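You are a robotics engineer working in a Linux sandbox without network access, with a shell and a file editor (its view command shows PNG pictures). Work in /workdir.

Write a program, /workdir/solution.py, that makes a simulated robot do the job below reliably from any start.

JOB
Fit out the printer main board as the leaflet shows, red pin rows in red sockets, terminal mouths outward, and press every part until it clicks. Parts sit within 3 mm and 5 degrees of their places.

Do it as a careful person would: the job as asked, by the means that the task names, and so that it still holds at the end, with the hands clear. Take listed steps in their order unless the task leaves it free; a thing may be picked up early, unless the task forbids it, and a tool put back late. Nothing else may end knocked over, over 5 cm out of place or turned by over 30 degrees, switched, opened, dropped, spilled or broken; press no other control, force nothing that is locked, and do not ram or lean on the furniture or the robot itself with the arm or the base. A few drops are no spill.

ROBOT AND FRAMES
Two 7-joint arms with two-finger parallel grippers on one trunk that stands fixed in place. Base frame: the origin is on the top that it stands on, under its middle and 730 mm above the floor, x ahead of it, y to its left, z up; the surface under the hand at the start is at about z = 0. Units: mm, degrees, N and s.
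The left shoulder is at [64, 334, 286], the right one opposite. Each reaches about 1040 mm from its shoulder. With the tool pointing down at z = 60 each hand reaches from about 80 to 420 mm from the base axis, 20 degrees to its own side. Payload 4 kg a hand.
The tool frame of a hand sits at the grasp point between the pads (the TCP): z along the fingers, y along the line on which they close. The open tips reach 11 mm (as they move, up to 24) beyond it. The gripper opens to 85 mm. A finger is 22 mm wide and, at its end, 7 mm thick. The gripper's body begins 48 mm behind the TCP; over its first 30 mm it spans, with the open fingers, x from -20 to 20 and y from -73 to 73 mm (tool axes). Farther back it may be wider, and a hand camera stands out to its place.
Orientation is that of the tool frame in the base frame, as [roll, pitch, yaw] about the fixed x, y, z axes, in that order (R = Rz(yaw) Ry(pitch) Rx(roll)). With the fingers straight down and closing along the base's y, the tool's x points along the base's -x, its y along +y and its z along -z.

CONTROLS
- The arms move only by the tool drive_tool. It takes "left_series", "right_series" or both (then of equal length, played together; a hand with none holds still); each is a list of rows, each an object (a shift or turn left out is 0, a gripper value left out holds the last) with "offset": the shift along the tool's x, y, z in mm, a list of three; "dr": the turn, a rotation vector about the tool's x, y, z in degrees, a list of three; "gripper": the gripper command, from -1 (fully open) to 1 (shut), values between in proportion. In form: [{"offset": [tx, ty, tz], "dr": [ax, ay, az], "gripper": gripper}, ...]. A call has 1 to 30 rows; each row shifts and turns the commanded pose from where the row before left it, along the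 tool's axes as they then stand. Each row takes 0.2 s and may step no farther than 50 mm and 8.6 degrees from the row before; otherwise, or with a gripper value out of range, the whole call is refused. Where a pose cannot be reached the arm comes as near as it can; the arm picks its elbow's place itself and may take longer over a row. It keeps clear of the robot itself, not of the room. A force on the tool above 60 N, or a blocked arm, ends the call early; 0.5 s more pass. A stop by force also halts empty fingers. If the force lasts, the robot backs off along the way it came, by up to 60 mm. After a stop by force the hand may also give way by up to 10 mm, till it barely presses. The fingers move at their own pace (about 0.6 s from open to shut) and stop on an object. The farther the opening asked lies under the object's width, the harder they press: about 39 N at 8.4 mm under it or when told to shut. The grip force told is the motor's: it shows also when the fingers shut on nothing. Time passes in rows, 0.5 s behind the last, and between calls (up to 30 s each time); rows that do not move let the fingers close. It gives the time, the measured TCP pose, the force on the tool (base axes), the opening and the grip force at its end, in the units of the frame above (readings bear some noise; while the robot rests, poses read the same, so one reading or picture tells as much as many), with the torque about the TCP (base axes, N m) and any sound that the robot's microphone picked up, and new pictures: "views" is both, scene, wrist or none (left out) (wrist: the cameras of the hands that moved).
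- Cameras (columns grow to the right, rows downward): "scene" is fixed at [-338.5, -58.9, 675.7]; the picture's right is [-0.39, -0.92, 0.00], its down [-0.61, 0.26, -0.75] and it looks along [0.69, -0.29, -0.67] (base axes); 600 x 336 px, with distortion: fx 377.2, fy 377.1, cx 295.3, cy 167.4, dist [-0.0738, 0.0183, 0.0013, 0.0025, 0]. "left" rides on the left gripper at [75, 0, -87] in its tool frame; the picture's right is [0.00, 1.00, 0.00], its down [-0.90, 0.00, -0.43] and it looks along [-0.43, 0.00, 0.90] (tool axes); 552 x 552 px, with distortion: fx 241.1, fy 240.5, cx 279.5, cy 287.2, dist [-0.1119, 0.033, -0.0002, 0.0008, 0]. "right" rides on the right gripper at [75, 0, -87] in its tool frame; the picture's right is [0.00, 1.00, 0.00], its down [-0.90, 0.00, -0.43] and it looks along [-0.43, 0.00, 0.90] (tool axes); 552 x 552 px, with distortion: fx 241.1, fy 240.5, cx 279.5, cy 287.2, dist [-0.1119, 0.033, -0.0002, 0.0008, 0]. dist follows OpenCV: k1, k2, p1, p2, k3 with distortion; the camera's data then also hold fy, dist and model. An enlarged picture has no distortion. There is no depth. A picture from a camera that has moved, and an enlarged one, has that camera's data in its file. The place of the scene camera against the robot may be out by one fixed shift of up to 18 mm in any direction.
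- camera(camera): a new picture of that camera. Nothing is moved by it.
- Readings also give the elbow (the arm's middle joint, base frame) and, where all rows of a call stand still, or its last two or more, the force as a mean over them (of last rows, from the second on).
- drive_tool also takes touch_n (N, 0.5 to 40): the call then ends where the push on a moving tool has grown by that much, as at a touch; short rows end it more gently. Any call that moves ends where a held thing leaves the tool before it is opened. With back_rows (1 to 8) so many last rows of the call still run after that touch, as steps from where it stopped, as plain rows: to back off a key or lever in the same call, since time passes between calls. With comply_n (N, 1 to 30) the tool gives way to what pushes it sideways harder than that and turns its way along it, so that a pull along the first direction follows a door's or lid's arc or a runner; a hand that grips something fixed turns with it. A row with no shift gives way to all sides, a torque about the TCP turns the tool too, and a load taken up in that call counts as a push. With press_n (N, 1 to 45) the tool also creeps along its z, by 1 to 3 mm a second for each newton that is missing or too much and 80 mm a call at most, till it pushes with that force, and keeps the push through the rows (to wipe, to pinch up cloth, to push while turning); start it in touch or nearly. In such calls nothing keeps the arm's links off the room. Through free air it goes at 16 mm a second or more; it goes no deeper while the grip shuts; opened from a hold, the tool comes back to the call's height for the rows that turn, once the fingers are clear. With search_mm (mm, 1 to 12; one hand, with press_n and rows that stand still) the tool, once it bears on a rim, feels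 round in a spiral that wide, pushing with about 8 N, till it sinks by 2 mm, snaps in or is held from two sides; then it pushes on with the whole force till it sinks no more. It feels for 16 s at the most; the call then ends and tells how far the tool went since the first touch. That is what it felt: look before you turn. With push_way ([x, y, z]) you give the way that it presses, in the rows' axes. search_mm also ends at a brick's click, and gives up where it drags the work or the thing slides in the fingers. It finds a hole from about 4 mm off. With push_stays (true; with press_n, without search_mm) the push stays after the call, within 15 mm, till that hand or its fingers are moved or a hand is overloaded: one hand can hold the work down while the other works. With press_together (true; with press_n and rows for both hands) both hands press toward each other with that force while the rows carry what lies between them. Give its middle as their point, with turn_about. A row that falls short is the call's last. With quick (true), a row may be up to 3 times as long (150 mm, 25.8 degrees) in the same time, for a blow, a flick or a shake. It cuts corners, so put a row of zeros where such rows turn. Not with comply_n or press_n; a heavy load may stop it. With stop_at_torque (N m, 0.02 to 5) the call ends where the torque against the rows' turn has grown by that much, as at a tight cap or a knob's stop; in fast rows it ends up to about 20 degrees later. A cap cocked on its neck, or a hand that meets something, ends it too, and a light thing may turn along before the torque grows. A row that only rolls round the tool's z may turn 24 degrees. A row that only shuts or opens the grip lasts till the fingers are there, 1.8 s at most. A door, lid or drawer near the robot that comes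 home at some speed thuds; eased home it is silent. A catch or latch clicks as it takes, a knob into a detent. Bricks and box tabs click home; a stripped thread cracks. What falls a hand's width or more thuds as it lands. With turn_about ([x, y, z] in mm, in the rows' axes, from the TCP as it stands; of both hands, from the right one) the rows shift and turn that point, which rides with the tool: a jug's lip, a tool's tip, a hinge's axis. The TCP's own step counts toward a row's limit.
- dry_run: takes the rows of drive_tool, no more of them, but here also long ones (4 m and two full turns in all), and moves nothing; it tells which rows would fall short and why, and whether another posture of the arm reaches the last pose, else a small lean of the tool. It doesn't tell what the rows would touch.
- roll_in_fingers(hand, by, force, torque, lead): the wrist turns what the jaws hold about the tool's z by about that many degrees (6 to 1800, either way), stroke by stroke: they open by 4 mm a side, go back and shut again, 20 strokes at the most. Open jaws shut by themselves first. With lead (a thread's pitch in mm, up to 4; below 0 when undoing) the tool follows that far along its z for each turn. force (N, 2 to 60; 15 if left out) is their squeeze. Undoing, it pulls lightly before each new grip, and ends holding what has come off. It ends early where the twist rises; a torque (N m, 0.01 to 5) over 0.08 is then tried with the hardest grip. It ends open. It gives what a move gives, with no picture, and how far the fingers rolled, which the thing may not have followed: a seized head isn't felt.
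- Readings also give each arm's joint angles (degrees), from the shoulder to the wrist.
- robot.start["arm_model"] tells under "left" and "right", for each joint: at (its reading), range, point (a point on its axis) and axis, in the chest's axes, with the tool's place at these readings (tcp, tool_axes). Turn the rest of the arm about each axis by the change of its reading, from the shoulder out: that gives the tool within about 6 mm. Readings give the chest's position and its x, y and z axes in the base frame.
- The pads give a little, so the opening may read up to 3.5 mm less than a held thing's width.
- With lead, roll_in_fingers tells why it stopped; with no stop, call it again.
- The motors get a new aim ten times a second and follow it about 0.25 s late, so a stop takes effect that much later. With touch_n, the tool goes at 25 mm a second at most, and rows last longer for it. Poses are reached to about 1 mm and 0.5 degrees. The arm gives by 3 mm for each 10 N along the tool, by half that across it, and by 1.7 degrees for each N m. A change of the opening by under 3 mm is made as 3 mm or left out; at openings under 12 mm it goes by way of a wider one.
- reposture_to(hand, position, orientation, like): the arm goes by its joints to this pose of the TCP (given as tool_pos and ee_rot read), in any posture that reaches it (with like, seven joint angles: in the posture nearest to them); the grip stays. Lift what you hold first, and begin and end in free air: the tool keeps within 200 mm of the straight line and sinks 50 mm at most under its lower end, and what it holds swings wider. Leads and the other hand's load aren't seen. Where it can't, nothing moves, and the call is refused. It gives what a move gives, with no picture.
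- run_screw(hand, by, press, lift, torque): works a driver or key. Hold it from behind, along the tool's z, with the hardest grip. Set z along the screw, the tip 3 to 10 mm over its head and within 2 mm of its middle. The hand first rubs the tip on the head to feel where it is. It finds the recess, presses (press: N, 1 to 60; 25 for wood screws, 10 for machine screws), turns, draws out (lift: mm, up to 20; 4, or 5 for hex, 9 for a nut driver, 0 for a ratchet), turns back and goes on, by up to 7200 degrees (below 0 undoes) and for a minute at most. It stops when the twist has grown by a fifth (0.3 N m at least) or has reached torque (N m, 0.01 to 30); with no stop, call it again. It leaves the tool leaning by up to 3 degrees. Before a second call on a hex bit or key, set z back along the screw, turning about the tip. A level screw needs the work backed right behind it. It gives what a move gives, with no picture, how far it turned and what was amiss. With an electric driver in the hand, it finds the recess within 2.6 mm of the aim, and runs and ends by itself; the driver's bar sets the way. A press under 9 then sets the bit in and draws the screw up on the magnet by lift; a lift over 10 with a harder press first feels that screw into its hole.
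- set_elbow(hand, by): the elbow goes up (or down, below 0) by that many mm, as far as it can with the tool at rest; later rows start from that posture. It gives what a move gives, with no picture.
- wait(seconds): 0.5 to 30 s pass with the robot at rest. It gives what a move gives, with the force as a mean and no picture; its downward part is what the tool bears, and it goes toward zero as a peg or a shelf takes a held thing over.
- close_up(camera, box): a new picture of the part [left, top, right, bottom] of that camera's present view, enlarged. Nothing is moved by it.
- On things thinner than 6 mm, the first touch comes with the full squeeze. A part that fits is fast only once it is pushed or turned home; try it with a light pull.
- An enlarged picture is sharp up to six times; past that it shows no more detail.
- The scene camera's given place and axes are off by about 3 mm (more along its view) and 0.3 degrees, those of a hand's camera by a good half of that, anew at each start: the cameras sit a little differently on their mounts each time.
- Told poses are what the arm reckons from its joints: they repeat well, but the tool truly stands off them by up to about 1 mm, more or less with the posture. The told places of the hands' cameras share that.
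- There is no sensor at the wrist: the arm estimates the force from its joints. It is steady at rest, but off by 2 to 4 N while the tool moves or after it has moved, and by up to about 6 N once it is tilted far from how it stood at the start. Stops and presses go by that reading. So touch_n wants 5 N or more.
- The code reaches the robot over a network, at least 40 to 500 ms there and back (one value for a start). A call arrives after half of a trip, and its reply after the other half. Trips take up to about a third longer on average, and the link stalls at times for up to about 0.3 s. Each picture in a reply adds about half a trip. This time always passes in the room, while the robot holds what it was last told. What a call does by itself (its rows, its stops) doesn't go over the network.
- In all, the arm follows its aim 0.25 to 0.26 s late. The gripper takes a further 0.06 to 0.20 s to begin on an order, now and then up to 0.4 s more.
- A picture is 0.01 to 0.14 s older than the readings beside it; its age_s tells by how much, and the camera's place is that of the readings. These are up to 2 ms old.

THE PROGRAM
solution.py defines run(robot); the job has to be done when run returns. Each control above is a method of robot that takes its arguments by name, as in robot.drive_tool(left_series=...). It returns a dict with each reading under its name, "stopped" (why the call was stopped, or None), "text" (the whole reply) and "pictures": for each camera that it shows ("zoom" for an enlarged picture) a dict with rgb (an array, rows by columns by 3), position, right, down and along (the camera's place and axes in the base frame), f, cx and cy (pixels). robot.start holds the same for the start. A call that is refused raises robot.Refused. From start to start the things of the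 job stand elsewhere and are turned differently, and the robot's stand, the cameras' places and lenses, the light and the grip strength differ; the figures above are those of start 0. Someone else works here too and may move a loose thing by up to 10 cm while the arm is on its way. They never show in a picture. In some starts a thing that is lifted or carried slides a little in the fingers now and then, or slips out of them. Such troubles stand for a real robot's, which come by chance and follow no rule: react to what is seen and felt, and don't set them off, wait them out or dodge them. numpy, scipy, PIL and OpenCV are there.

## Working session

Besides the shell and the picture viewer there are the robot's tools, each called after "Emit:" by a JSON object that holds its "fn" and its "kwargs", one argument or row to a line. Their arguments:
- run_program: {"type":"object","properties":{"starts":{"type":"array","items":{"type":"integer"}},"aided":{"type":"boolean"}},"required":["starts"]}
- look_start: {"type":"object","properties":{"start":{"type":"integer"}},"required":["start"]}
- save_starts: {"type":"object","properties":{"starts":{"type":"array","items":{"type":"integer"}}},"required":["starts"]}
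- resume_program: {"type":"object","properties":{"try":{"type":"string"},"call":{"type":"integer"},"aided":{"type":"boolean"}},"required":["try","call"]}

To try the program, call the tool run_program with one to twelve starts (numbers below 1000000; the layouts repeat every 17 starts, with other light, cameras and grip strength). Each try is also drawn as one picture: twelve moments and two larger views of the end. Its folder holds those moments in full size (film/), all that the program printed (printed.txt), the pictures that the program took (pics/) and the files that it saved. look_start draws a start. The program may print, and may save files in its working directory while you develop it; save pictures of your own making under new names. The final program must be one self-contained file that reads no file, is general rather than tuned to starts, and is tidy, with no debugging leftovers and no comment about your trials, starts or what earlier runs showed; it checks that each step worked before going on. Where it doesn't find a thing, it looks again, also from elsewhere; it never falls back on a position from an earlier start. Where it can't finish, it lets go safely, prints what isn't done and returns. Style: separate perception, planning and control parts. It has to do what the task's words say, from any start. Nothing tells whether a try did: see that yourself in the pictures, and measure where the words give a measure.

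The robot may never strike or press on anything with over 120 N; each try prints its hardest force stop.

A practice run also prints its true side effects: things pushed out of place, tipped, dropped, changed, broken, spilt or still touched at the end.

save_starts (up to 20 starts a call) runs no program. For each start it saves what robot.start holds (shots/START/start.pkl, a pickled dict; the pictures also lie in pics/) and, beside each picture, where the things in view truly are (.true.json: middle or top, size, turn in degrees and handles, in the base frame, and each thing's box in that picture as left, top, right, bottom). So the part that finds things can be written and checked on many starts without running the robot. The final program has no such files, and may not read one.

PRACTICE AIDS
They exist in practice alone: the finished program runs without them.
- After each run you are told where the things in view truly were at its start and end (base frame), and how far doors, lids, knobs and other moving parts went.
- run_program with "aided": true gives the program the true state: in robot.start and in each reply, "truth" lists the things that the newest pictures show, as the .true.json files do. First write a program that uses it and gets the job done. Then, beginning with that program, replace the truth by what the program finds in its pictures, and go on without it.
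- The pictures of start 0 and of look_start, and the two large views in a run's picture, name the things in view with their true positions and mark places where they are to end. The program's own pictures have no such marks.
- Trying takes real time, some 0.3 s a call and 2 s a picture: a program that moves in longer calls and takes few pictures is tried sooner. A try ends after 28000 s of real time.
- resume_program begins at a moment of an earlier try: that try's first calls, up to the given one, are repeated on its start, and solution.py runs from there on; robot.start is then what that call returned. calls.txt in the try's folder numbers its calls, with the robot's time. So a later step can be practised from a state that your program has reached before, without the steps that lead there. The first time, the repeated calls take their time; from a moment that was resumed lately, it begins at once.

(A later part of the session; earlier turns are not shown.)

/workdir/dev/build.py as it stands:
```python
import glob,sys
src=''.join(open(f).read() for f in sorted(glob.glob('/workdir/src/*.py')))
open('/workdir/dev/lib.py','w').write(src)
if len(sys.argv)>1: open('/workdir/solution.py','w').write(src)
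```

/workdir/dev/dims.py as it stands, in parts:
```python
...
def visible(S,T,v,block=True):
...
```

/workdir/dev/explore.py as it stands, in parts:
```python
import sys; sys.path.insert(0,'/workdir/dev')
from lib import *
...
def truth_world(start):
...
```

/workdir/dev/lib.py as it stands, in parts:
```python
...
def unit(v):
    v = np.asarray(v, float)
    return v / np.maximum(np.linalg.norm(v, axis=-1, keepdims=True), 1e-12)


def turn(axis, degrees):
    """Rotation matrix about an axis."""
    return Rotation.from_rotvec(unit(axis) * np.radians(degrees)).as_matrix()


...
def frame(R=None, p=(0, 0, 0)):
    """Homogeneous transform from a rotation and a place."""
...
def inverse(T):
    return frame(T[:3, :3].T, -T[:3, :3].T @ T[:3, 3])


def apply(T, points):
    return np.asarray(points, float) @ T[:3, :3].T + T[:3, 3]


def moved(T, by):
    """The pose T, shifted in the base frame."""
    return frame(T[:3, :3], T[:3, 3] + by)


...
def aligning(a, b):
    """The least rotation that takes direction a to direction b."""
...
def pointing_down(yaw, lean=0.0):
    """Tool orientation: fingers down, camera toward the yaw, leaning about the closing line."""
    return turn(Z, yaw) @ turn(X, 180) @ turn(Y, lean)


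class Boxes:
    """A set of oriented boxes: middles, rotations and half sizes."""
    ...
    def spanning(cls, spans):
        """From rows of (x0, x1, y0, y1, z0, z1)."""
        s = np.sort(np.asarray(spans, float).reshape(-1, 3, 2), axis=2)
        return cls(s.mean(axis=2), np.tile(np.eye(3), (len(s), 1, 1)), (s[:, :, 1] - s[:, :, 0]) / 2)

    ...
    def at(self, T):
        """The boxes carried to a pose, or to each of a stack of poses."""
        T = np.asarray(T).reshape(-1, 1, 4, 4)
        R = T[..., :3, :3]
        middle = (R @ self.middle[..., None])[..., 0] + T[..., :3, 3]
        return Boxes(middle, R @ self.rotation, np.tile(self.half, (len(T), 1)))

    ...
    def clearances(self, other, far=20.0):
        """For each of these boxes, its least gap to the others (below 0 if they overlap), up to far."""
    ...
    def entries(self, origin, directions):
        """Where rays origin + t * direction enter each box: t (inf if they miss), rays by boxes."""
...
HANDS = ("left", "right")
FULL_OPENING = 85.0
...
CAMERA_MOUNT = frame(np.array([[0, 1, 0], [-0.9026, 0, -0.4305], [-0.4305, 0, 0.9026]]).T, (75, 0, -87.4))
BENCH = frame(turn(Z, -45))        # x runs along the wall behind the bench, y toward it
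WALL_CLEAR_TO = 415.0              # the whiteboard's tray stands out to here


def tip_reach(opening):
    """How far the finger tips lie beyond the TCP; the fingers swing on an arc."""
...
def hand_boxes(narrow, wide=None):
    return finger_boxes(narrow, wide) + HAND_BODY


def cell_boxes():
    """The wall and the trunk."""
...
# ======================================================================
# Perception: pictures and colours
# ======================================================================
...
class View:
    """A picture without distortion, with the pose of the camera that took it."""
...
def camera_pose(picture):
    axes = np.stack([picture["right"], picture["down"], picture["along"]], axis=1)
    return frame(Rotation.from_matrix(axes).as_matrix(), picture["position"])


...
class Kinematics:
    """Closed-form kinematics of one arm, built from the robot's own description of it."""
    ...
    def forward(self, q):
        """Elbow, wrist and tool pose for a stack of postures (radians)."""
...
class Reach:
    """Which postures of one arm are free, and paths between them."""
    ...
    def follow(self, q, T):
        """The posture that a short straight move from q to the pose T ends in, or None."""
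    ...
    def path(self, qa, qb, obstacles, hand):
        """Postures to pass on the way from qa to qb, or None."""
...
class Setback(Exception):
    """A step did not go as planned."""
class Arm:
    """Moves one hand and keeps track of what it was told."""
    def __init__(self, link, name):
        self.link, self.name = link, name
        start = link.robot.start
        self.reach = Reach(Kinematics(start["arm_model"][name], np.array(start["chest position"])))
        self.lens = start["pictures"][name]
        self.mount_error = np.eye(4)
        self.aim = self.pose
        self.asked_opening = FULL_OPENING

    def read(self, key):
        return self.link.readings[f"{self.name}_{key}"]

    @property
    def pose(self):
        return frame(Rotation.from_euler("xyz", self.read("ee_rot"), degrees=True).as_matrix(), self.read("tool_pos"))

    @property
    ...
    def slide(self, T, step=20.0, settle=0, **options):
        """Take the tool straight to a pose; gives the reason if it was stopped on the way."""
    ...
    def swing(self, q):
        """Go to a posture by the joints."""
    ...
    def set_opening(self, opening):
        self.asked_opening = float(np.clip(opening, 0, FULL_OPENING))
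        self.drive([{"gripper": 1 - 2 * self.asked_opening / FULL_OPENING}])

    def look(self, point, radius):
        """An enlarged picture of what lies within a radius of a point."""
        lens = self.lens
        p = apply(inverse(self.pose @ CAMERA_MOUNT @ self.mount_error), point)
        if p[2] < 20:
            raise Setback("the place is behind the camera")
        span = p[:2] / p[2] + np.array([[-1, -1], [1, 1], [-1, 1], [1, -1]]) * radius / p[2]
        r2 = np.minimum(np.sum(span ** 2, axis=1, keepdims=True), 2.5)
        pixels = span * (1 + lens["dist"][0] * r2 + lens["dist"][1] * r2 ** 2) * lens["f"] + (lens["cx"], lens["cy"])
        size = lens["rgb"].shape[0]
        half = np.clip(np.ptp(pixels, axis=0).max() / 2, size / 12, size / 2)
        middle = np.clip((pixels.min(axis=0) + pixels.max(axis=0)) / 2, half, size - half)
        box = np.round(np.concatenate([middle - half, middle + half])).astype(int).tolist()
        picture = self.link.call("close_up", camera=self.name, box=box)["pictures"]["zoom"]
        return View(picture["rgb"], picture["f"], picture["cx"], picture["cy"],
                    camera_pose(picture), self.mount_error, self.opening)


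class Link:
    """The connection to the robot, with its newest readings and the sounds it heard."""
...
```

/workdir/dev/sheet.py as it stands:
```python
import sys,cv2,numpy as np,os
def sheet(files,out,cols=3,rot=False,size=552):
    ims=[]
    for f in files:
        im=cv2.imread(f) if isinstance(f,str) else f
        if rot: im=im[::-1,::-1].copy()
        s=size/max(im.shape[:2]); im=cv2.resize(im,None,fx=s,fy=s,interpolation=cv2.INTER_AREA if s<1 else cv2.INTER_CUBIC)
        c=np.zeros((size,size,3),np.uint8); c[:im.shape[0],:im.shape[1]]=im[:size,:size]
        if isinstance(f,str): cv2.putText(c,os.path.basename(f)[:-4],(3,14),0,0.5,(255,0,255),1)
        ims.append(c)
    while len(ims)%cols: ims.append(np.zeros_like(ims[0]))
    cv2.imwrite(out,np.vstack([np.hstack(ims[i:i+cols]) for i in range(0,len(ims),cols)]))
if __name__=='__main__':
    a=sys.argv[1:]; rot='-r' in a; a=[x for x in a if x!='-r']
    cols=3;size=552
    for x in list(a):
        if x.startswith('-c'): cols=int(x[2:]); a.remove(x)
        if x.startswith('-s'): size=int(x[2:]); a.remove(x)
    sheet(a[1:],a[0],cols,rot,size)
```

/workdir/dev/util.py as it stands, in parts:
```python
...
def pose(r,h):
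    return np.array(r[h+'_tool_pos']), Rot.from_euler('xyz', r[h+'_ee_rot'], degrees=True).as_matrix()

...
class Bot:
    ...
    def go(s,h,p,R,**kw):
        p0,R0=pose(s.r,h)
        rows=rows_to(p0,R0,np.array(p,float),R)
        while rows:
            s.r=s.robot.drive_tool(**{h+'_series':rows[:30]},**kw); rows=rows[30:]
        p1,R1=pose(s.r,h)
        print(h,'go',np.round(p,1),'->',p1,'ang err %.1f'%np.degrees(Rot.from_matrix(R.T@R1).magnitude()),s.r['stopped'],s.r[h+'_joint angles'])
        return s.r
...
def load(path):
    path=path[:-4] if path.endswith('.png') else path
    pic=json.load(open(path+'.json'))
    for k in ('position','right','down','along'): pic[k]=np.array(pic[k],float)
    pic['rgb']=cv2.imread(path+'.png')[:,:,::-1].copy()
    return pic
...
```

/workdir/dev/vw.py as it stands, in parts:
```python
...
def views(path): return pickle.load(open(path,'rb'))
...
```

View /workdir/v/a.png

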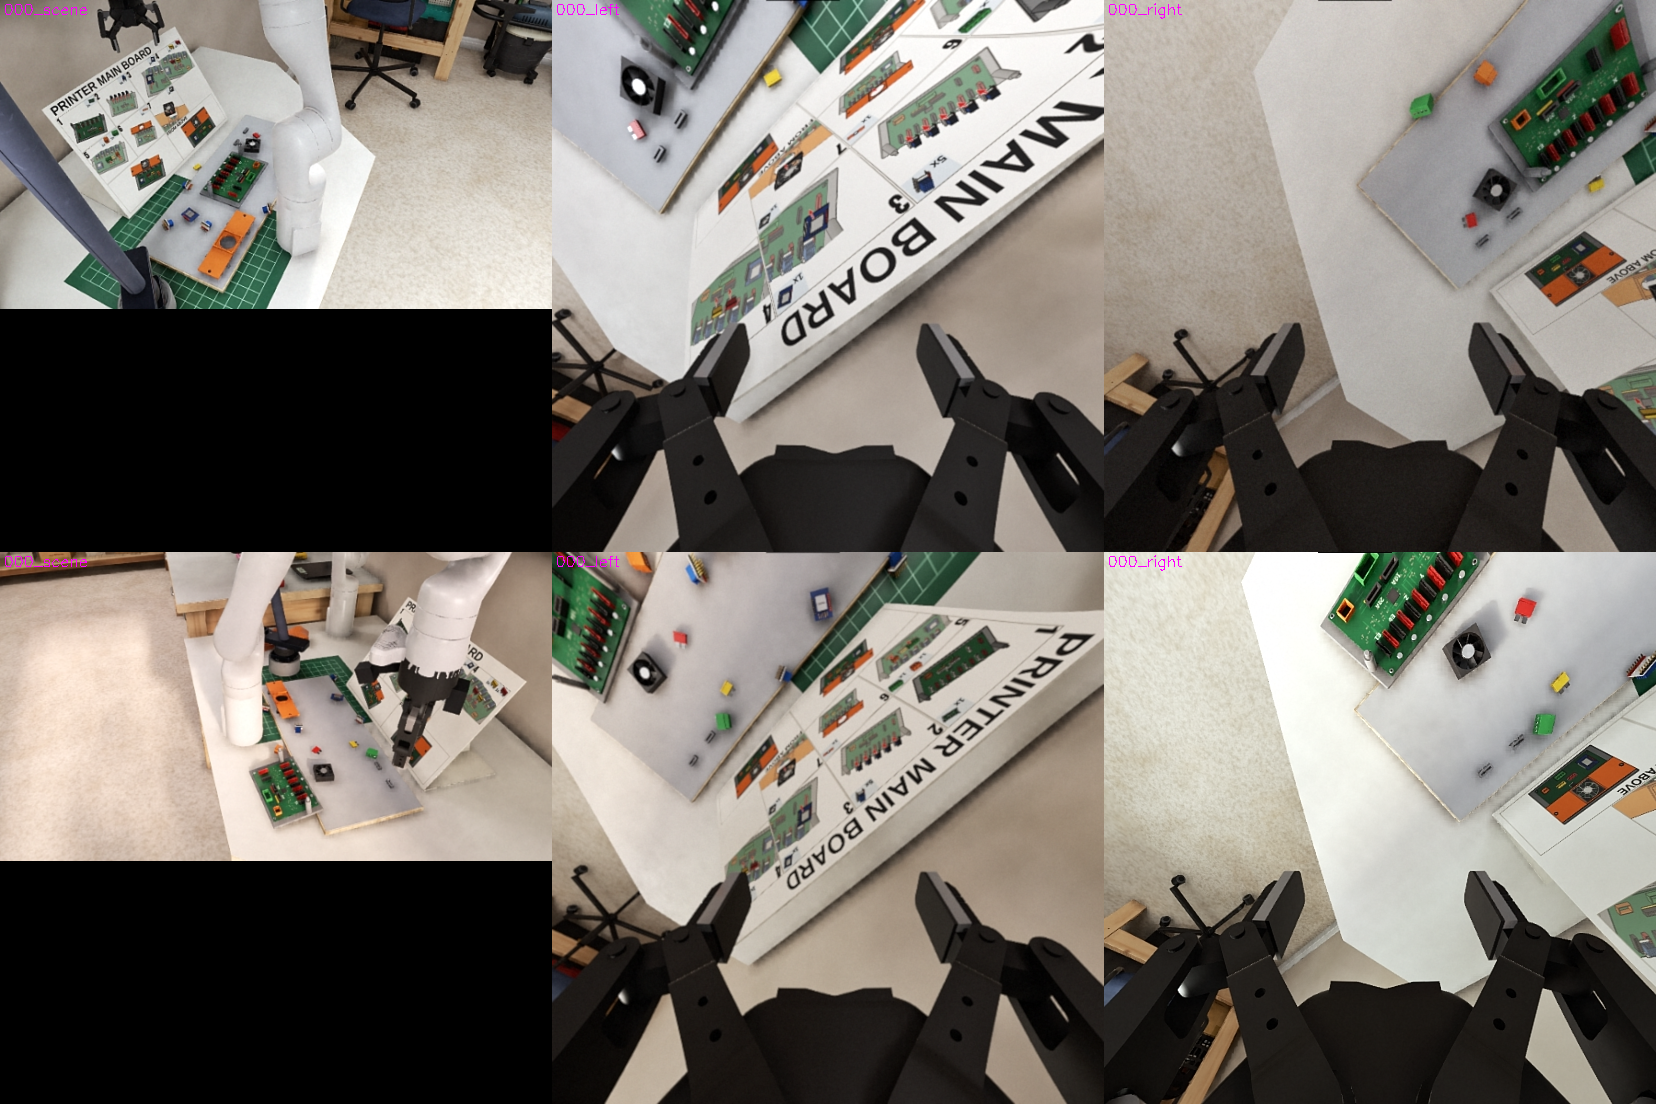

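```bash
cd /workdir; df -h . | tail -1; cat > src/30_world.py <<'E'
# ======================================================================
# Perception: what is known of the bench
# ======================================================================

class Thing:
    """A thing of a known kind at a known pose."""

    def __init__(self, kind, pose):
        self.kind, self.pose = kind, pose
        self.seat = None            # the seat that it has been pressed into

    @property
    def middle(self):
        return apply(self.pose, self.kind.shape.middle)

    @property
    def solid(self):
        return self.kind.solid.at(self.pose)


class World:
    """The things found so far, and the room that is kept clear of for want of a closer look."""

    def __init__(self):
        self.room = cell_boxes() + Boxes.spanning([(-2000, 2000, -2000, 2000, -50, 0)])
        self.unexplored = Boxes.spanning([(-2000, 2000, -2000, 2000, 0, SURVEY_HEIGHT - 50)])
        self.leaflet = Boxes()
        self.things = []

    def all(self, kind):
        return [thing for thing in self.things if thing.kind is kind]

    def the(self, kind):
        return next(iter(self.all(kind)), None)

    def obstacles(self, *without):
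        return sum((thing.solid for thing in self.things if thing not in without),
                   self.room + self.unexplored + self.leaflet)


E
cat >> src/10_robot.py <<'E'
E
python3 - <<'E'
import re
p='/workdir/src/10_robot.py'; s=open(p).read()
s=s.replace('''WALL_CLEAR_TO = 415.0              # the whiteboard's tray stands out to here
''','''WALL_CLEAR_TO = 415.0              # the whiteboard's tray stands out to here
SURVEY_HEIGHT = 335.0              # the hands are above anything on the bench here
PARKED = {"left": frame(pointing_down(225), (250, 150, 350)), "right": frame(pointing_down(135), (260, -660, 340))}
''')
open(p,'w').write(s)
E
cat > src/47_sight.py <<'E'
# ======================================================================
# Planning: where to look from
# ======================================================================

# the tool's lean, and the angle from the tool's axis at which the place is seen
STANCES = ((0, 0), (0, 15), (0, 30), (0, -14), (-15, 30), (20, -12), (-25, 20), (25, 25), (-35, 5), (40, 25))


def camera_toward(place, yaw, lean, angle, distance):
    """The tool pose whose camera sees a place from a distance."""
    R = pointing_down(yaw, lean)
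    return frame(R, place - R @ (CAMERA_MOUNT[:3, 3] + distance * turn(Y, -angle) @ Z))


def in_sight(eye, place, spread, obstacles):
    """The share of a patch around a place that the obstacles leave visible."""
    across = aligning(Z, eye - place)[:, :2].T * spread
    targets = place + np.vstack([np.zeros(3), across, -across])
    sight = targets - eye
    return np.mean(obstacles.entries(eye, unit(sight)).min(axis=1) > np.linalg.norm(sight, axis=1) - spread - 4)


def viewpoints(reach, now, place, spread, distance, obstacles, hand, earlier=(), slant=25):
    """Postures that look at a place with their costs, the best first; earlier views are to be complemented."""
    solid, found = obstacles + reach.base, []
    for (lean, angle), yaw in itertools.product(STANCES, range(15, 360, 30)):
        for farther in (0, 50, 120):
            T = camera_toward(place, yaw, lean, angle, distance + farther)
            if hand.at(T).clearances(solid, 15).min() > 12:
                break
        else:
            continue
        eye = apply(T, CAMERA_MOUNT[:3, 3])
        way = unit(eye - place)
        cost = farther / 40 + ((np.degrees(np.arccos(way[2])) - slant) / 20) ** 2
        cost += 12 * (1 - in_sight(eye, place, spread, solid))
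        for view in earlier:
            parallax = np.degrees(np.arccos(np.clip(way @ unit(view.eye - place), -1, 1)))
            cost += (max(50 - parallax, 0) / 12) ** 2
        found.append((cost, T))
    options = []
    for cost, T in sorted(found, key=lambda option: option[0]):
        if options and cost > min(option[0] for option in options) + 1:
            break
        postures, costs = reach.postures(T, obstacles, now)
        if len(postures):
            options.append((cost + costs[0], postures[0]))
    return sorted(options, key=lambda option: option[0])


E
cat > src/65_crew.py <<'E'
# ======================================================================
# Control: the two arms together
# ======================================================================

class Crew:
    """One arm works at a time, while the other one waits out of the way."""

    def __init__(self, robot, world):
        self.link, self.world = Link(robot), world
        self.arms = {name: Arm(self.link, name) for name in HANDS}
        self.parked = {name: arm.reach.postures(PARKED[name], world.room)[0][0] for name, arm in self.arms.items()}

    def other(self, arm):
        return self.arms[HANDS[1 - HANDS.index(arm.name)]]

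    def obstacles(self, arm, *without):
        """What an arm has to keep clear of once the other one is parked."""
        other = self.other(arm)
        return self.world.obstacles(*without) + other.reach.body(self.parked[other.name], FULL_OPENING)

    def is_parked(self, arm):
        return np.abs(arm.posture - self.parked[arm.name]).max() < np.radians(8)

    def park(self, arm):
        if not self.is_parked(arm):
            self.move(arm, self.parked[arm.name])

    def rise(self, arm):
        """From its start, take a hand away from the wall and up above the things on the bench."""
        for step in (-BENCH[:3, 1] * max(BENCH[:3, 1] @ arm.aim[:3, 3] - 190, 0),
                     Z * max(SURVEY_HEIGHT - arm.aim[2, 3], 0)):
            if step.any():
                arm.slide(moved(arm.aim, step), 30)

    def move(self, arm, posture):
        other = self.other(arm)
        obstacles = self.world.obstacles(arm.held) + other.reach.body(other.posture, other.opening)
        way = arm.reach.path(arm.posture, posture, obstacles, arm.body())
        if way is None:
            raise Setback(f"no free way for the {arm.name} arm")
        for q in way:
            arm.swing(q)

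    def travel(self, arm, posture):
        self.park(self.other(arm))
        self.move(arm, posture)

    def look(self, place, radius, distance, earlier=(), arms=None, slant=25):
        """A picture of a place from a viewpoint that adds to the earlier ones."""
        options = []
        for arm in arms or self.arms.values():
            found = viewpoints(arm.reach, arm.posture, place, min(radius / 3, 12), distance, self.obstacles(arm),
                               arm.body(), earlier, slant)
            options += [(cost + 2 * (not self.is_parked(self.other(arm))), arm, q) for cost, q in found[:3]]
        for _, arm, posture in sorted(options, key=lambda option: option[0]):
            try:
                self.travel(arm, posture)
            except Setback:
                continue
            return arm.look(place, radius)
        raise Setback("no viewpoint on the place")


E
python3 - <<'E'
p='/workdir/src/60_arm.py'; s=open(p).read()
s=s.replace('''        self.asked_opening = FULL_OPENING

''','''        self.asked_opening = FULL_OPENING
        self.held, self.hold = None, None       # the thing in the fingers, and its pose in the tool frame

    def body(self):
        """The hand with what it holds, in the tool frame."""
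        boxes = hand_boxes(self.opening)
        return boxes + self.held.kind.solid.at(self.hold) if self.held else boxes

''',1)
s=s.replace('''        return View(picture["rgb"], picture["f"], picture["cx"], picture["cy"],
                    camera_pose(picture), self.mount_error, self.opening)''','''        view = View(picture["rgb"], picture["f"], picture["cx"], picture["cy"],
                    camera_pose(picture), self.mount_error, self.opening)
        view.hand = self.name
        return view''')
open(p,'w').write(s)
E
python3 dev/build.py
cat > dev/collect.py <<'E'
import sys; sys.path.insert(0,'/workdir/dev')
from explore import *
def bench(u,v,z=0): return apply(BENCH,[u,v,z])
def run(robot):
    t0=time.time(); w=World(); c=Crew(robot,w); L,R=c.arms['left'],c.arms['right']; V=[]; truth={}
    def note(r):
        for t in r.get('truth') or []: truth[t['name'],tuple(t['centre'])]=t
    note(robot.start)
    call=c.link.call
    def call2(*a,**k):
        r=call(*a,**k); note(r); return r
    c.link.call=call2
    def keep(tag,v): 
        a=c.arms[v.hand]; v.reading=a.pose; v.aim=a.aim; V.append((tag,v)); return v
    c.rise(L); c.rise(R)
    def station(a,u,v,yaw,lean):
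        T=frame(pointing_down(yaw,lean),bench(u,v,SURVEY_HEIGHT+10)); q,_=a.reach.postures(T,c.obstacles(a),a.posture); c.travel(a,q[0])
    c.park(L)
    station(R,540,60,225,0)
    keep('survey',R.look(bench(540,-10,10),200)); keep('survey',R.look(bench(330,-10,10),200))
    station(L,330,70,225,-25); keep('leaf',L.look(bench(380,250,130),330))
    station(L,220,70,225,-25); keep('leaf',L.look(bench(380,250,130),330))
    station(L,230,60,225,0)
    keep('survey',L.look(bench(150,-10,10),200)); keep('survey',L.look(bench(380,-10,10),200))
    w.unexplored=Boxes(); w.leaflet=truth_world({'truth':list(truth.values())})
    b=[np.array(t['centre'],float) for t in truth.values() if t['name']=='printer main board'][0]-10*Z
    def parts(side):
        return sorted([t for t in truth.values() if t['name'] not in('printer main board','small work board','main board leaflet') and (apply(inverse(BENCH),t['centre'])[0]>400)==side],key=lambda t:apply(inverse(BENCH),t['centre'])[0])
    for a,side in((L,False),(R,True)):
        a.set_opening(25); keep('fingers',a.look(apply(a.pose,[0,0,5]),32)); a.set_opening(85)
        vs=[]
        for d,s in((220,25),(260,35),(190,40),(220,10)):
            try: vs.append(keep('board',c.look(b,90,d,vs,[a],s)))
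            except Setback as e: print(e)
        for t in parts(side):
            vs=[]; big=t['name']=='fan bridge'
            for k in range(2):
                try: vs.append(keep((t['name'],tuple(t['centre'])),c.look(np.array(t['centre'],float),100 if big else 36,220 if big else 165,vs)))
                except Setback as e: print(t['name'],e)
    pickle.dump((V,list(truth.values())),open('views.pkl','wb'))
    print('done',len(V),round(time.time()-t0),c.link.readings['t'],round(time.process_time()))
E
cat > solution.py <<'E'
import sys; sys.path.insert(0,'/workdir/dev')
from collect import run
E
cat > dev/fake.py <<'E'
import sys; sys.path.insert(0,'/workdir/dev')
from lib import *
import pickle,json,glob
class Fake:
    """kinematic stand-in for dry checks"""
    class Refused(Exception): pass
    def __init__(s,n):
        s.start=pickle.load(open(f'/workdir/shots/{n}/start.pkl','rb')); th={}
        for f in glob.glob(f'/workdir/shots/{n}/pics/*.true.json'):
            for t in json.load(open(f))['things']: th[t['name'],tuple(t['centre'])]=t
        s.start['truth']=list(th.values()); s.r={k:v for k,v in s.start.items() if k not in('pictures',)}; s.r.update(stopped=None,text='')
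        s.reach={h:Reach(Kinematics(s.start['arm_model'][h],np.array(s.start['chest position']))) for h in HANDS}; s.n=0
    def set(s,h,q):
        T=s.reach[h].kin.forward(q)[2][0]; s.r[h+'_joint angles']=np.degrees(q); s.r[h+'_tool_pos']=T[:3,3]; s.r[h+'_ee_rot']=Rotation.from_matrix(T[:3,:3]).as_euler('xyz',degrees=True)
    def T(s,h): return frame(Rotation.from_euler('xyz',s.r[h+'_ee_rot'],degrees=True).as_matrix(),s.r[h+'_tool_pos'])
    def reposture_to(s,hand,position,orientation,like): s.n+=1; s.set(hand,np.radians(like)); return dict(s.r)
    def drive_tool(s,**k):
        for h in HANDS:
            for row in k.get(h+'_series',[]):
                if 'gripper' in row: s.r[h+'_finger_gap']=42.5*(1-row['gripper'])
                if 'offset' in row:
                    T=s.T(h)@frame(Rotation.from_rotvec(row['dr'],degrees=True).as_matrix(),row['offset']); s.set(h,s.reach[h].follow(np.radians(s.r[h+'_joint angles']),T))
        return dict(s.r)
    def close_up(s,camera,box):
        C=s.T(camera)@CAMERA_MOUNT
        return {'text':'','pictures':{'zoom':dict(rgb=np.zeros((8,8,3),np.uint8),f=500,cx=4,cy=4,position=C[:3,3],right=C[:3,0],down=C[:3,1],along=C[:3,2])}}
E
mkdir -p /tmp/w; cd /tmp/w; for n in 0 6 13; do python3 -c "
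import sys; sys.path.insert(0,'/workdir/dev')
from fake import *; import collect
f=Fake($n); collect.run(f); print(f.n)"; done
```

```text
/dev/vda        252G  1.8G   80G   3% /Traceback (most recent call last):
  File "<string>", line 4, in <module>
    f=Fake(0); collect.run(f); print(f.n)
               ~~~~~~~~~~~^^^
  File "/workdir/dev/collect.py", line 18, in run
    c.park(L)
    ~~~~~~^^^
  File "/workdir/dev/lib.py", line 1096, in park
    self.move(arm, self.parked[arm.name])
    ~~~~~~~~~^^^^^^^^^^^^^^^^^^^^^^^^^^^^
  File "/workdir/dev/lib.py", line 1110, in move
    raise Setback(f"no free way for the {arm.name} arm")
lib.Setback: no free way for the left arm
Traceback (most recent call last):
  File "<string>", line 4, in <module>
    f=Fake(6); collect.run(f); print(f.n)
               ~~~~~~~~~~~^^^
  File "/workdir/dev/collect.py", line 15, in run
    c.rise(L); c.rise(R)
    ~~~~~~^^^
  File "/workdir/dev/lib.py", line 1103, in rise
    arm.slide(moved(arm.aim, step), 30)
    ~~~~~~~~~^^^^^^^^^^^^^^^^^^^^^^^^^^
  File "/workdir/dev/lib.py", line 1012, in slide
    stopped = self.drive(rows[first:first + 30], **options)["stopped"]
              ~~~~~~~~~~^^^^^^^^^^^^^^^^^^^^^^^^^^^^^^^^^^^
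  File "/workdir/dev/lib.py", line 996, in drive
    reply = self.link.call("drive_tool", **{f"{self.name}_series": rows}, **options)
  File "/workdir/dev/collect.py", line 11, in call2
    r=call(*a,**k); note(r); return r
  File "/workdir/dev/lib.py", line 1065, in call
    reply = getattr(self.robot, control)(**arguments)
  File "/workdir/dev/fake.py", line 22, in drive_tool
    T=s.T(h)@frame(Rotation.from_rotvec(row['dr'],degrees=True).as_matrix(),row['offset']); s.set(h,s.reach[h].follow(np.radians(s.r[h+'_joint angles']),T))
                                                                                            ~~~~~^^^^^^^^^^^^^^^^^^^^^^^^^^^^^^^^^^^^^^^^^^^^^^^^^^^^^^^^^^^
  File "/workdir/dev/fake.py", line 14, in set
    T=s.reach[h].kin.forward(q)[2][0]; s.r[h+'_joint angles']=np.degrees(q); s.r[h+'_tool_pos']=T[:3,3]; s.r[h+'_ee_rot']=Rotation.from_matrix(T[:3,:3]).as_euler('xyz',degrees=True)
      ~~~~~~~~~~~~~~~~~~~~~~^^^
  File "/workdir/dev/lib.py", line 693, in forward
    a = np.atleast_2d(q) * self.sign
        ~~~~~~~~~~~~~~~~~^~~~~~~~~~~
TypeError: unsupported operand type(s) for *: 'NoneType' and 'float'
Traceback (most recent call last):
  File "<string>", line 4, in <module>
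    f=Fake(13); collect.run(f); print(f.n)
                ~~~~~~~~~~~^^^
  File "/workdir/dev/collect.py", line 18, in run
    c.park(L)
    ~~~~~~^^^
  File "/workdir/dev/lib.py", line 1096, in park
    self.move(arm, self.parked[arm.name])
    ~~~~~~~~~^^^^^^^^^^^^^^^^^^^^^^^^^^^^
  File "/workdir/dev/lib.py", line 1110, in move
    raise Setback(f"no free way for the {arm.name} arm")
lib.Setback: no free way for the left arm
```

```bash
cd /workdir; python3 - <<'E'
import sys; sys.path.insert(0,'/workdir/dev')
from vw import *
for s in range(17):
    st=pickle.load(open(f'shots/{s}/start.pkl','rb'))
    print(s,np.round(st['left_joint angles']),np.round(st['left_ee_rot']),np.round(st['right_joint angles']))
print(np.array(st['arm_model']['left']['range']).tolist())
E
```

```text
0 [ 46.  37.   0.  44.  -0.  99. 134.] [ 180.    0. -180.] [ -21.   12.   21.   85.   -4.   83. -138.]
1 [ 51.  27.   0.  78.  -0.  75. 129.] [180.   0. 180.] [   0.   31.   44.   79.  -22.   78. -136.]
2 [ 55.  23.  10.  73.  -4.  85. 135.] [-180.    0.  180.] [  -3.   29.   39.   79.  -18.   78. -138.]
3 [ 43.  36.  -1.  67.   1.  78. 136.] [ 180.    0. -180.] [  -7.   24.   32.   89.  -13.   71. -139.]
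4 [ 38.  44.   1.  40.  -0.  95. 143.] [-180.    0. -180.] [   7.    9.   38.   90.   -6.   83. -150.]
5 [ 41.  49.   0.  34.  -0.  97. 140.] [180.   0. 180.] [  15.   13.   51.   92.  -11.   79. -143.]
6 [ 42.  50.   2.  34.  -2.  96. 139.] [180.   0. 180.] [  17.   16.   50.  102.  -13.   68. -144.]
7 [ 40.  48.   0.  35.  -0.  96. 140.] [-180.   -0. -180.] [   4.    9.   36.   98.   -5.   76. -146.]
8 [ 41.  48.   3.  36.  -2.  96. 141.] [-180.    0.  180.] [  28.   20.   64.   97.  -18.   74. -141.]
9 [ 19.  38. -51.  55.  29.  98. 121.] [ 180.   -0. -180.] [  -6.   21.   37.   77.  -12.   86. -138.]
10 [ 40.  24. -12.  83.   5.  73. 128.] [ 180.    0. -180.] [  17.   18.   52.   88.  -14.   81. -143.]
11 [ 24.  35. -38.  54.  21.  97. 126.] [ 180.   -0. -180.] [  34.   14.   66.  102.  -13.   72. -144.]
12 [ 41.  32.  -1.  53.   1.  95. 138.] [-180.    0. -180.] [  11.   11.   44.   99.   -8.   73. -146.]
13 [ 46.  37.   0.  44.  -0.  99. 134.] [-180.    0.  180.] [  16.   21.   50.   96.  -17.   70. -143.]
14 [ 52.  27.   4.  80.  -2.  74. 131.] [ 180.    0. -180.] [ -21.   17.   24.   78.   -7.   87. -135.]
15 [ 36.  44.  -3.  44.   2.  92. 142.] [-180.    0. -180.] [ -20.   23.   27.   78.  -10.   81. -133.]
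16 [ 40.  32.  -4.  53.   2.  95. 137.] [-180.    0.  180.] [ -14.   14.   26.   90.   -6.   77. -139.]
[[-175.0, 175.0], [-126.0, 126.0], [-175.0, 175.0], [2.0, 145.0], [-175.0, 175.0], [-117.0, 117.0], [-175.0, 175.0]]
```

```bash
cd /workdir; python3 - <<'E'
p='/workdir/src/65_crew.py'; s=open(p).read()
s=s.replace('''        for step in (-BENCH[:3, 1] * max(BENCH[:3, 1] @ arm.aim[:3, 3] - 190, 0),
                     Z * max(SURVEY_HEIGHT - arm.aim[2, 3], 0)):
''','''        place = arm.aim[:3, 3]
        inward = 1 - 190 / max(BENCH[:3, 1] @ place, 190)
        for step in (-inward * place * (1, 1, 0), Z * max(SURVEY_HEIGHT - place[2], 0)):
''')
open(p,'w').write(s)
p='/workdir/src/30_world.py'; s=open(p).read()
s=s.replace("Boxes.spanning([(-2000, 2000, -2000, 2000, 0, SURVEY_HEIGHT - 50)])","Boxes.spanning([(-900, 900, -900, 900, 0, 100), (220, 900, -900, 900, 0, SURVEY_HEIGHT - 50)])")
open(p,'w').write(s)
E
python3 dev/build.py; cd /tmp/w; export OMP_NUM_THREADS=1; for n in 0 6 13 9 15; do python3 -c "
import sys; sys.path.insert(0,'/workdir/dev')
from fake import *; import collect
f=Fake($n); collect.run(f); print(f.n)" 2>&1 | tail -8; done
```

```text
               ~~~~~~~~~~~^^^
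  File "/workdir/dev/collect.py", line 21, in run
    station(L,330,70,225,-25); keep('leaf',L.look(bench(380,250,130),330))
    ~~~~~~~^^^^^^^^^^^^^^^^^^
  File "/workdir/dev/collect.py", line 17, in station
    T=frame(pointing_down(yaw,lean),bench(u,v,SURVEY_HEIGHT+10)); q,_=a.reach.postures(T,c.obstacles(a),a.posture); c.travel(a,q[0])
                                                                                                                               ~^^^
IndexError: index 0 is out of bounds for axis 0 with size 0
               ~~~~~~~~~~~^^^
  File "/workdir/dev/collect.py", line 21, in run
    station(L,330,70,225,-25); keep('leaf',L.look(bench(380,250,130),330))
    ~~~~~~~^^^^^^^^^^^^^^^^^^
  File "/workdir/dev/collect.py", line 17, in station
    T=frame(pointing_down(yaw,lean),bench(u,v,SURVEY_HEIGHT+10)); q,_=a.reach.postures(T,c.obstacles(a),a.posture); c.travel(a,q[0])
                                                                                                                               ~^^^
IndexError: index 0 is out of bounds for axis 0 with size 0
                ~~~~~~~~~~~^^^
  File "/workdir/dev/collect.py", line 21, in run
    station(L,330,70,225,-25); keep('leaf',L.look(bench(380,250,130),330))
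    ~~~~~~~^^^^^^^^^^^^^^^^^^
  File "/workdir/dev/collect.py", line 17, in station
    T=frame(pointing_down(yaw,lean),bench(u,v,SURVEY_HEIGHT+10)); q,_=a.reach.postures(T,c.obstacles(a),a.posture); c.travel(a,q[0])
                                                                                                                               ~^^^
IndexError: index 0 is out of bounds for axis 0 with size 0
               ~~~~~~~~~~~^^^
  File "/workdir/dev/collect.py", line 21, in run
    station(L,330,70,225,-25); keep('leaf',L.look(bench(380,250,130),330))
    ~~~~~~~^^^^^^^^^^^^^^^^^^
  File "/workdir/dev/collect.py", line 17, in station
    T=frame(pointing_down(yaw,lean),bench(u,v,SURVEY_HEIGHT+10)); q,_=a.reach.postures(T,c.obstacles(a),a.posture); c.travel(a,q[0])
                                                                                                                               ~^^^
IndexError: index 0 is out of bounds for axis 0 with size 0
                ~~~~~~~~~~~^^^
  File "/workdir/dev/collect.py", line 21, in run
    station(L,330,70,225,-25); keep('leaf',L.look(bench(380,250,130),330))
    ~~~~~~~^^^^^^^^^^^^^^^^^^
  File "/workdir/dev/collect.py", line 17, in station
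    T=frame(pointing_down(yaw,lean),bench(u,v,SURVEY_HEIGHT+10)); q,_=a.reach.postures(T,c.obstacles(a),a.posture); c.travel(a,q[0])
                                                                                                                               ~^^^
IndexError: index 0 is out of bounds for axis 0 with size 0
```

```bash
cd /workdir; python3 - <<'E'
p='/workdir/dev/collect.py'; s=open(p).read()
s=s.replace("station(L,330,70,225,-25); keep('leaf',L.look(bench(380,250,130),330))","station(L,360,100,225,0); keep('leaf',L.look(bench(380,220,100),290))")
s=s.replace("    station(L,220,70,225,-25); keep('leaf',L.look(bench(380,250,130),330))\n","")
s=s.replace("station(L,230,60,225,0)\n","station(L,250,70,225,0); keep('leaf',L.look(bench(380,220,100),290))\n")
open(p,'w').write(s)
E
cd /tmp/w; export OMP_NUM_THREADS=1; for n in 0 6 13 9 15; do python3 -c "
import sys; sys.path.insert(0,'/workdir/dev')
from fake import *; import collect
f=Fake($n); collect.run(f); print(f.n)" 2>&1 | tail -4; done
```

```text
done 40 10 0.0 10
45
done 38 10 0.0 10
46
done 38 10 0.0 11
45
done 40 10 0.0 10
47
done 40 11 0.0 11
53
```

Emit:
{"fn": "run_program", "kwargs": {
  "starts": [6,13],
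  "aided": true
}}

```text
start 6: the program ran to its end; ended at 204 s after 98 calls; force stops 0; side effects: none; picture: runs/010_start6/film.png
truly, at the start (base frame, mm): printer main board middle [263.0, -249.0, 39.0], turned -45.0 degrees; stepper driver middle [139.0, -290.0, 19.0], turned 81.0 degrees; stepper driver middle [176.0, -67.0, 19.0], turned -75.0 degrees; stepper driver middle [143.0, -147.0, 19.0], turned -57.0 degrees; stepper driver middle [276.0, -131.0, 19.0], turned 54.0 degrees; radio module middle [183.0, -120.0, 19.0], turned -59.0 degrees; board fuse middle [399.0, -353.0, 14.0], turned -160.0 degrees; board fuse middle [343.0, -171.0, 2.0], turned 116.0 degrees; terminal block middle [262.0, -426.0, 14.0], turned 100.0 degrees; terminal block middle [230.0, -356.0, 19.0], turned -29.0 degrees; fan bridge middle [81.0, -180.0, 26.0], turned -45.0 degrees; driver fan middle [357.0, -326.0, 19.0], turned 63.0 degrees; main board leaflet middle [445.0, -79.0, 133.0], turned -49.0 degrees; small work board middle [247.0, -247.0, 11.0], turned -45.0 degrees
truly, at the end (base frame, mm): printer main board middle [263.0, -249.0, 39.0], turned -45.0 degrees; stepper driver middle [139.0, -290.0, 19.0], turned 81.0 degrees; stepper driver middle [122.0, 8.0, 12.0], turned 142.0 degrees; stepper driver middle [176.0, -67.0, 19.0], turned -75.0 degrees; stepper driver middle [143.0, -147.0, 19.0], turned -57.0 degrees; stepper driver middle [276.0, -131.0, 19.0], turned 54.0 degrees; radio module middle [183.0, -120.0, 19.0], turned -59.0 degrees; board fuse middle [399.0, -353.0, 14.0], turned -160.0 degrees; board fuse middle [343.0, -171.0, 2.0], turned 116.0 degrees; terminal block middle [262.0, -426.0, 14.0], turned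 100.0 degrees; terminal block middle [230.0, -356.0, 19.0], turned -29.0 degrees; fan bridge middle [81.0, -180.0, 26.0], turned -45.0 degrees; driver fan middle [337.0, -376.0, 19.0], turned 68.0 degrees; small work board middle [247.0, -247.0, 11.0], turned -45.0 degrees; main board leaflet middle [445.0, -79.0, 133.0], turned -49.0 degrees
done 40 520 203.0 11

start 13: the program ran to its end; ended at 180 s after 94 calls; force stops 0; side effects: none; picture: runs/010_start13/film.png
truly, at the start (base frame, mm): printer main board middle [234.0, -451.0, 33.0], turned -41.0 degrees; stepper driver middle [165.0, 12.0, 11.0], turned 44.0 degrees; stepper driver middle [303.0, -151.0, 19.0], turned 64.0 degrees; stepper driver middle [178.0, -263.0, 19.0], turned -67.0 degrees; stepper driver middle [60.0, -223.0, 11.0], turned 98.0 degrees; radio module middle [215.0, -92.0, 19.0], turned -78.0 degrees; board fuse middle [250.0, -308.0, 14.0], turned -102.0 degrees; board fuse middle [320.0, -243.0, 14.0], turned -39.0 degrees; terminal block middle [368.0, -256.0, 19.0], turned 2.0 degrees; terminal block middle [165.0, -344.0, 7.0], turned -177.0 degrees; fan bridge middle [85.0, -176.0, 26.0], turned -45.0 degrees; driver fan middle [293.0, -370.0, 19.0], turned -145.0 degrees; main board leaflet middle [422.0, -82.0, 133.0], turned -46.0 degrees; small work board middle [251.0, -244.0, 11.0], turned -45.0 degrees
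truly, at the end (base frame, mm): printer main board middle [234.0, -451.0, 33.0], turned -41.0 degrees; stepper driver middle [165.0, 12.0, 11.0], turned 44.0 degrees; stepper driver middle [303.0, -151.0, 19.0], turned 64.0 degrees; stepper driver middle [178.0, -263.0, 19.0], turned -67.0 degrees; stepper driver middle [89.0, -261.0, 11.0], turned -163.0 degrees; stepper driver middle [24.0, -222.0, 7.0], turned -102.0 degrees; radio module middle [215.0, -92.0, 19.0], turned -78.0 degrees; board fuse middle [250.0, -308.0, 14.0], turned -102.0 degrees; board fuse middle [320.0, -243.0, 14.0], turned -39.0 degrees; terminal block middle [368.0, -256.0, 19.0], turned 2.0 degrees; terminal block middle [165.0, -344.0, 7.0], turned -177.0 degrees; fan bridge middle [85.0, -176.0, 26.0], turned -45.0 degrees; driver fan middle [293.0, -370.0, 19.0], turned -145.0 degrees; small work board middle [251.0, -244.0, 11.0], turned -45.0 degrees; main board leaflet middle [422.0, -82.0, 133.0], turned -46.0 degrees
done 40 480 179.4 11
```

```bash
cd /workdir; for s in 6 13; do ls -l --time-style=full-iso runs/010_start$s/pics/*zoom.png | awk '{print substr($7,1,8)}' | tr '\n' ' '; echo; done; head -20 runs/010_start6/calls.txt | cut -c1-120; python3 - <<'E'
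import sys; sys.path.insert(0,'/workdir/dev')
from vw import *
ims=[]
for s in(6,13):
    V,tr=views(f'runs/010_start{s}/views.pkl'); ims+=[v.rgb[:,:,::-1].copy() for t,v in V[:6]]
sheet(ims,'v/a.png',4,size=414)
E
```

```text
00:00:00 00:00:00 00:00:00 00:00:00 00:00:00 00:00:00 00:00:00 00:00:00 00:00:00 00:00:00 00:00:00 00:00:00 00:00:00 00:00:00 00:00:00 00:00:00 00:00:00 00:00:00 00:00:00 00:00:00 00:00:00 00:00:00 00:00:00 00:00:00 00:00:00 00:00:00 00:00:00 00:00:00 00:00:00 00:00:00 00:00:00 00:00:00 00:00:00 00:00:00 00:00:00 00:00:00 00:00:00 00:00:00 00:00:00 00:00:00 
00:00:00 00:00:00 00:00:00 00:00:00 00:00:00 00:00:00 00:00:00 00:00:00 00:00:00 00:00:00 00:00:00 00:00:00 00:00:00 00:00:00 00:00:00 00:00:00 00:00:00 00:00:00 00:00:00 00:00:00 00:00:00 00:00:00 00:00:00 00:00:00 00:00:00 00:00:00 00:00:00 00:00:00 00:00:00 00:00:00 00:00:00 00:00:00 00:00:00 00:00:00 00:00:00 00:00:00 00:00:00 00:00:00 00:00:00 00:00:00 
1 2.4 s drive_tool
2 3.8 s drive_tool
3 5.3 s drive_tool
4 8.0 s reposture_to
5 10.0 s reposture_to
6 10.4 s close_up
7 11.1 s close_up
8 14.1 s reposture_to
9 17.9 s reposture_to
10 18.4 s close_up
11 20.8 s reposture_to
12 21.2 s close_up
13 21.9 s close_up
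14 22.5 s close_up
15 24.3 s drive_tool
16 24.7 s close_up
17 26.7 s drive_tool
18 29.5 s reposture_to
19 32.0 s reposture_to
20 32.5 s close_up
```

View /workdir/v/a.png

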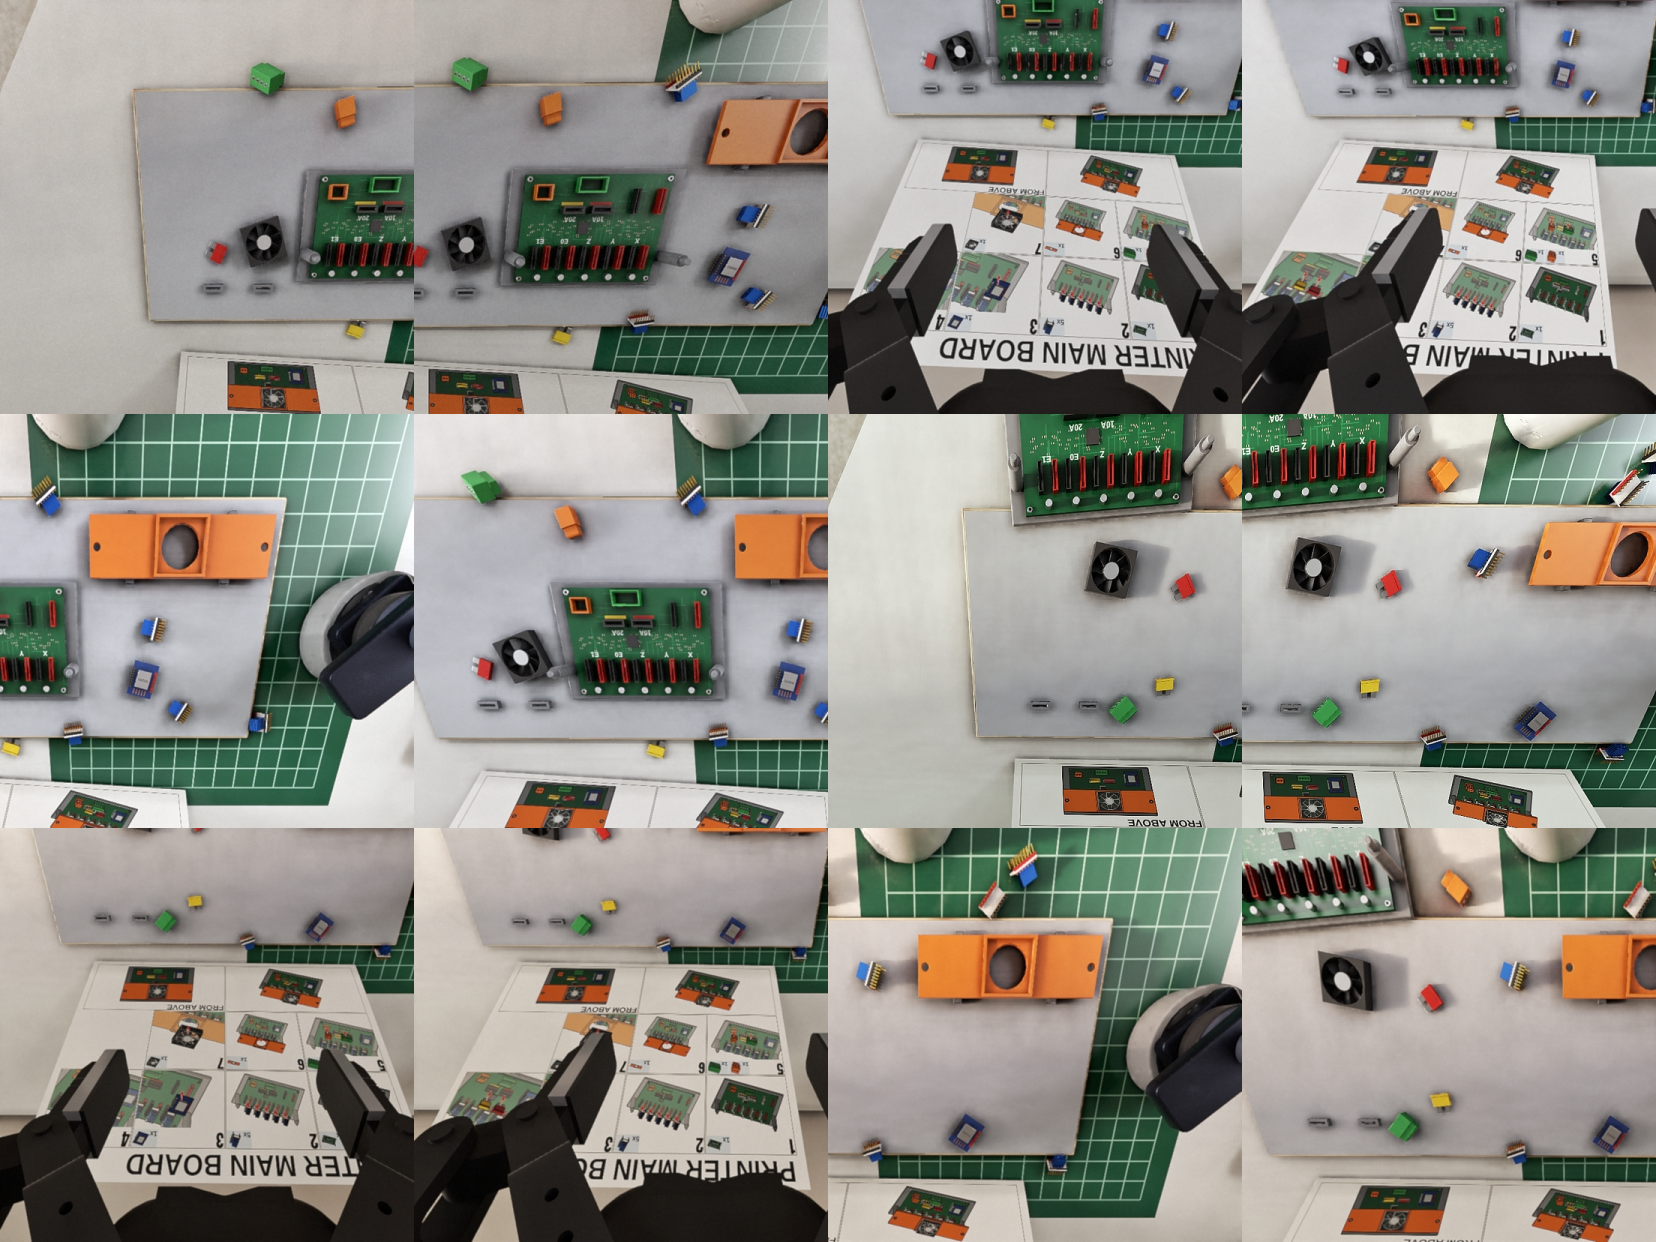

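```bash
cd /workdir; python3 - <<'E'
p='/workdir/dev/collect.py'; s=open(p).read()
s=s.replace("station(R,540,60,225,0)","station(R,540,-10,225,0)").replace("bench(540,-10,10),200","bench(540,-40,10),220").replace("bench(330,-10,10),200","bench(330,-40,10),220")
s=s.replace("    keep('survey',L.look(bench(150,-10,10),200)); keep('survey',L.look(bench(380,-10,10),200))","    station(L,190,-10,225,0); keep('survey',L.look(bench(150,-40,10),220)); keep('survey',L.look(bench(380,-40,10),220))")
open(p,'w').write(s)
E
cd /tmp/w; export OMP_NUM_THREADS=1; for n in 0 4 ; do python3 -c "
import sys; sys.path.insert(0,'/workdir/dev')
from fake import *; import collect
f=Fake($n); collect.run(f); print(f.n)" 2>&1 | tail -4; done
```

```text
done 40 9 0.0 10
46
done 40 8 0.0 9
62
```

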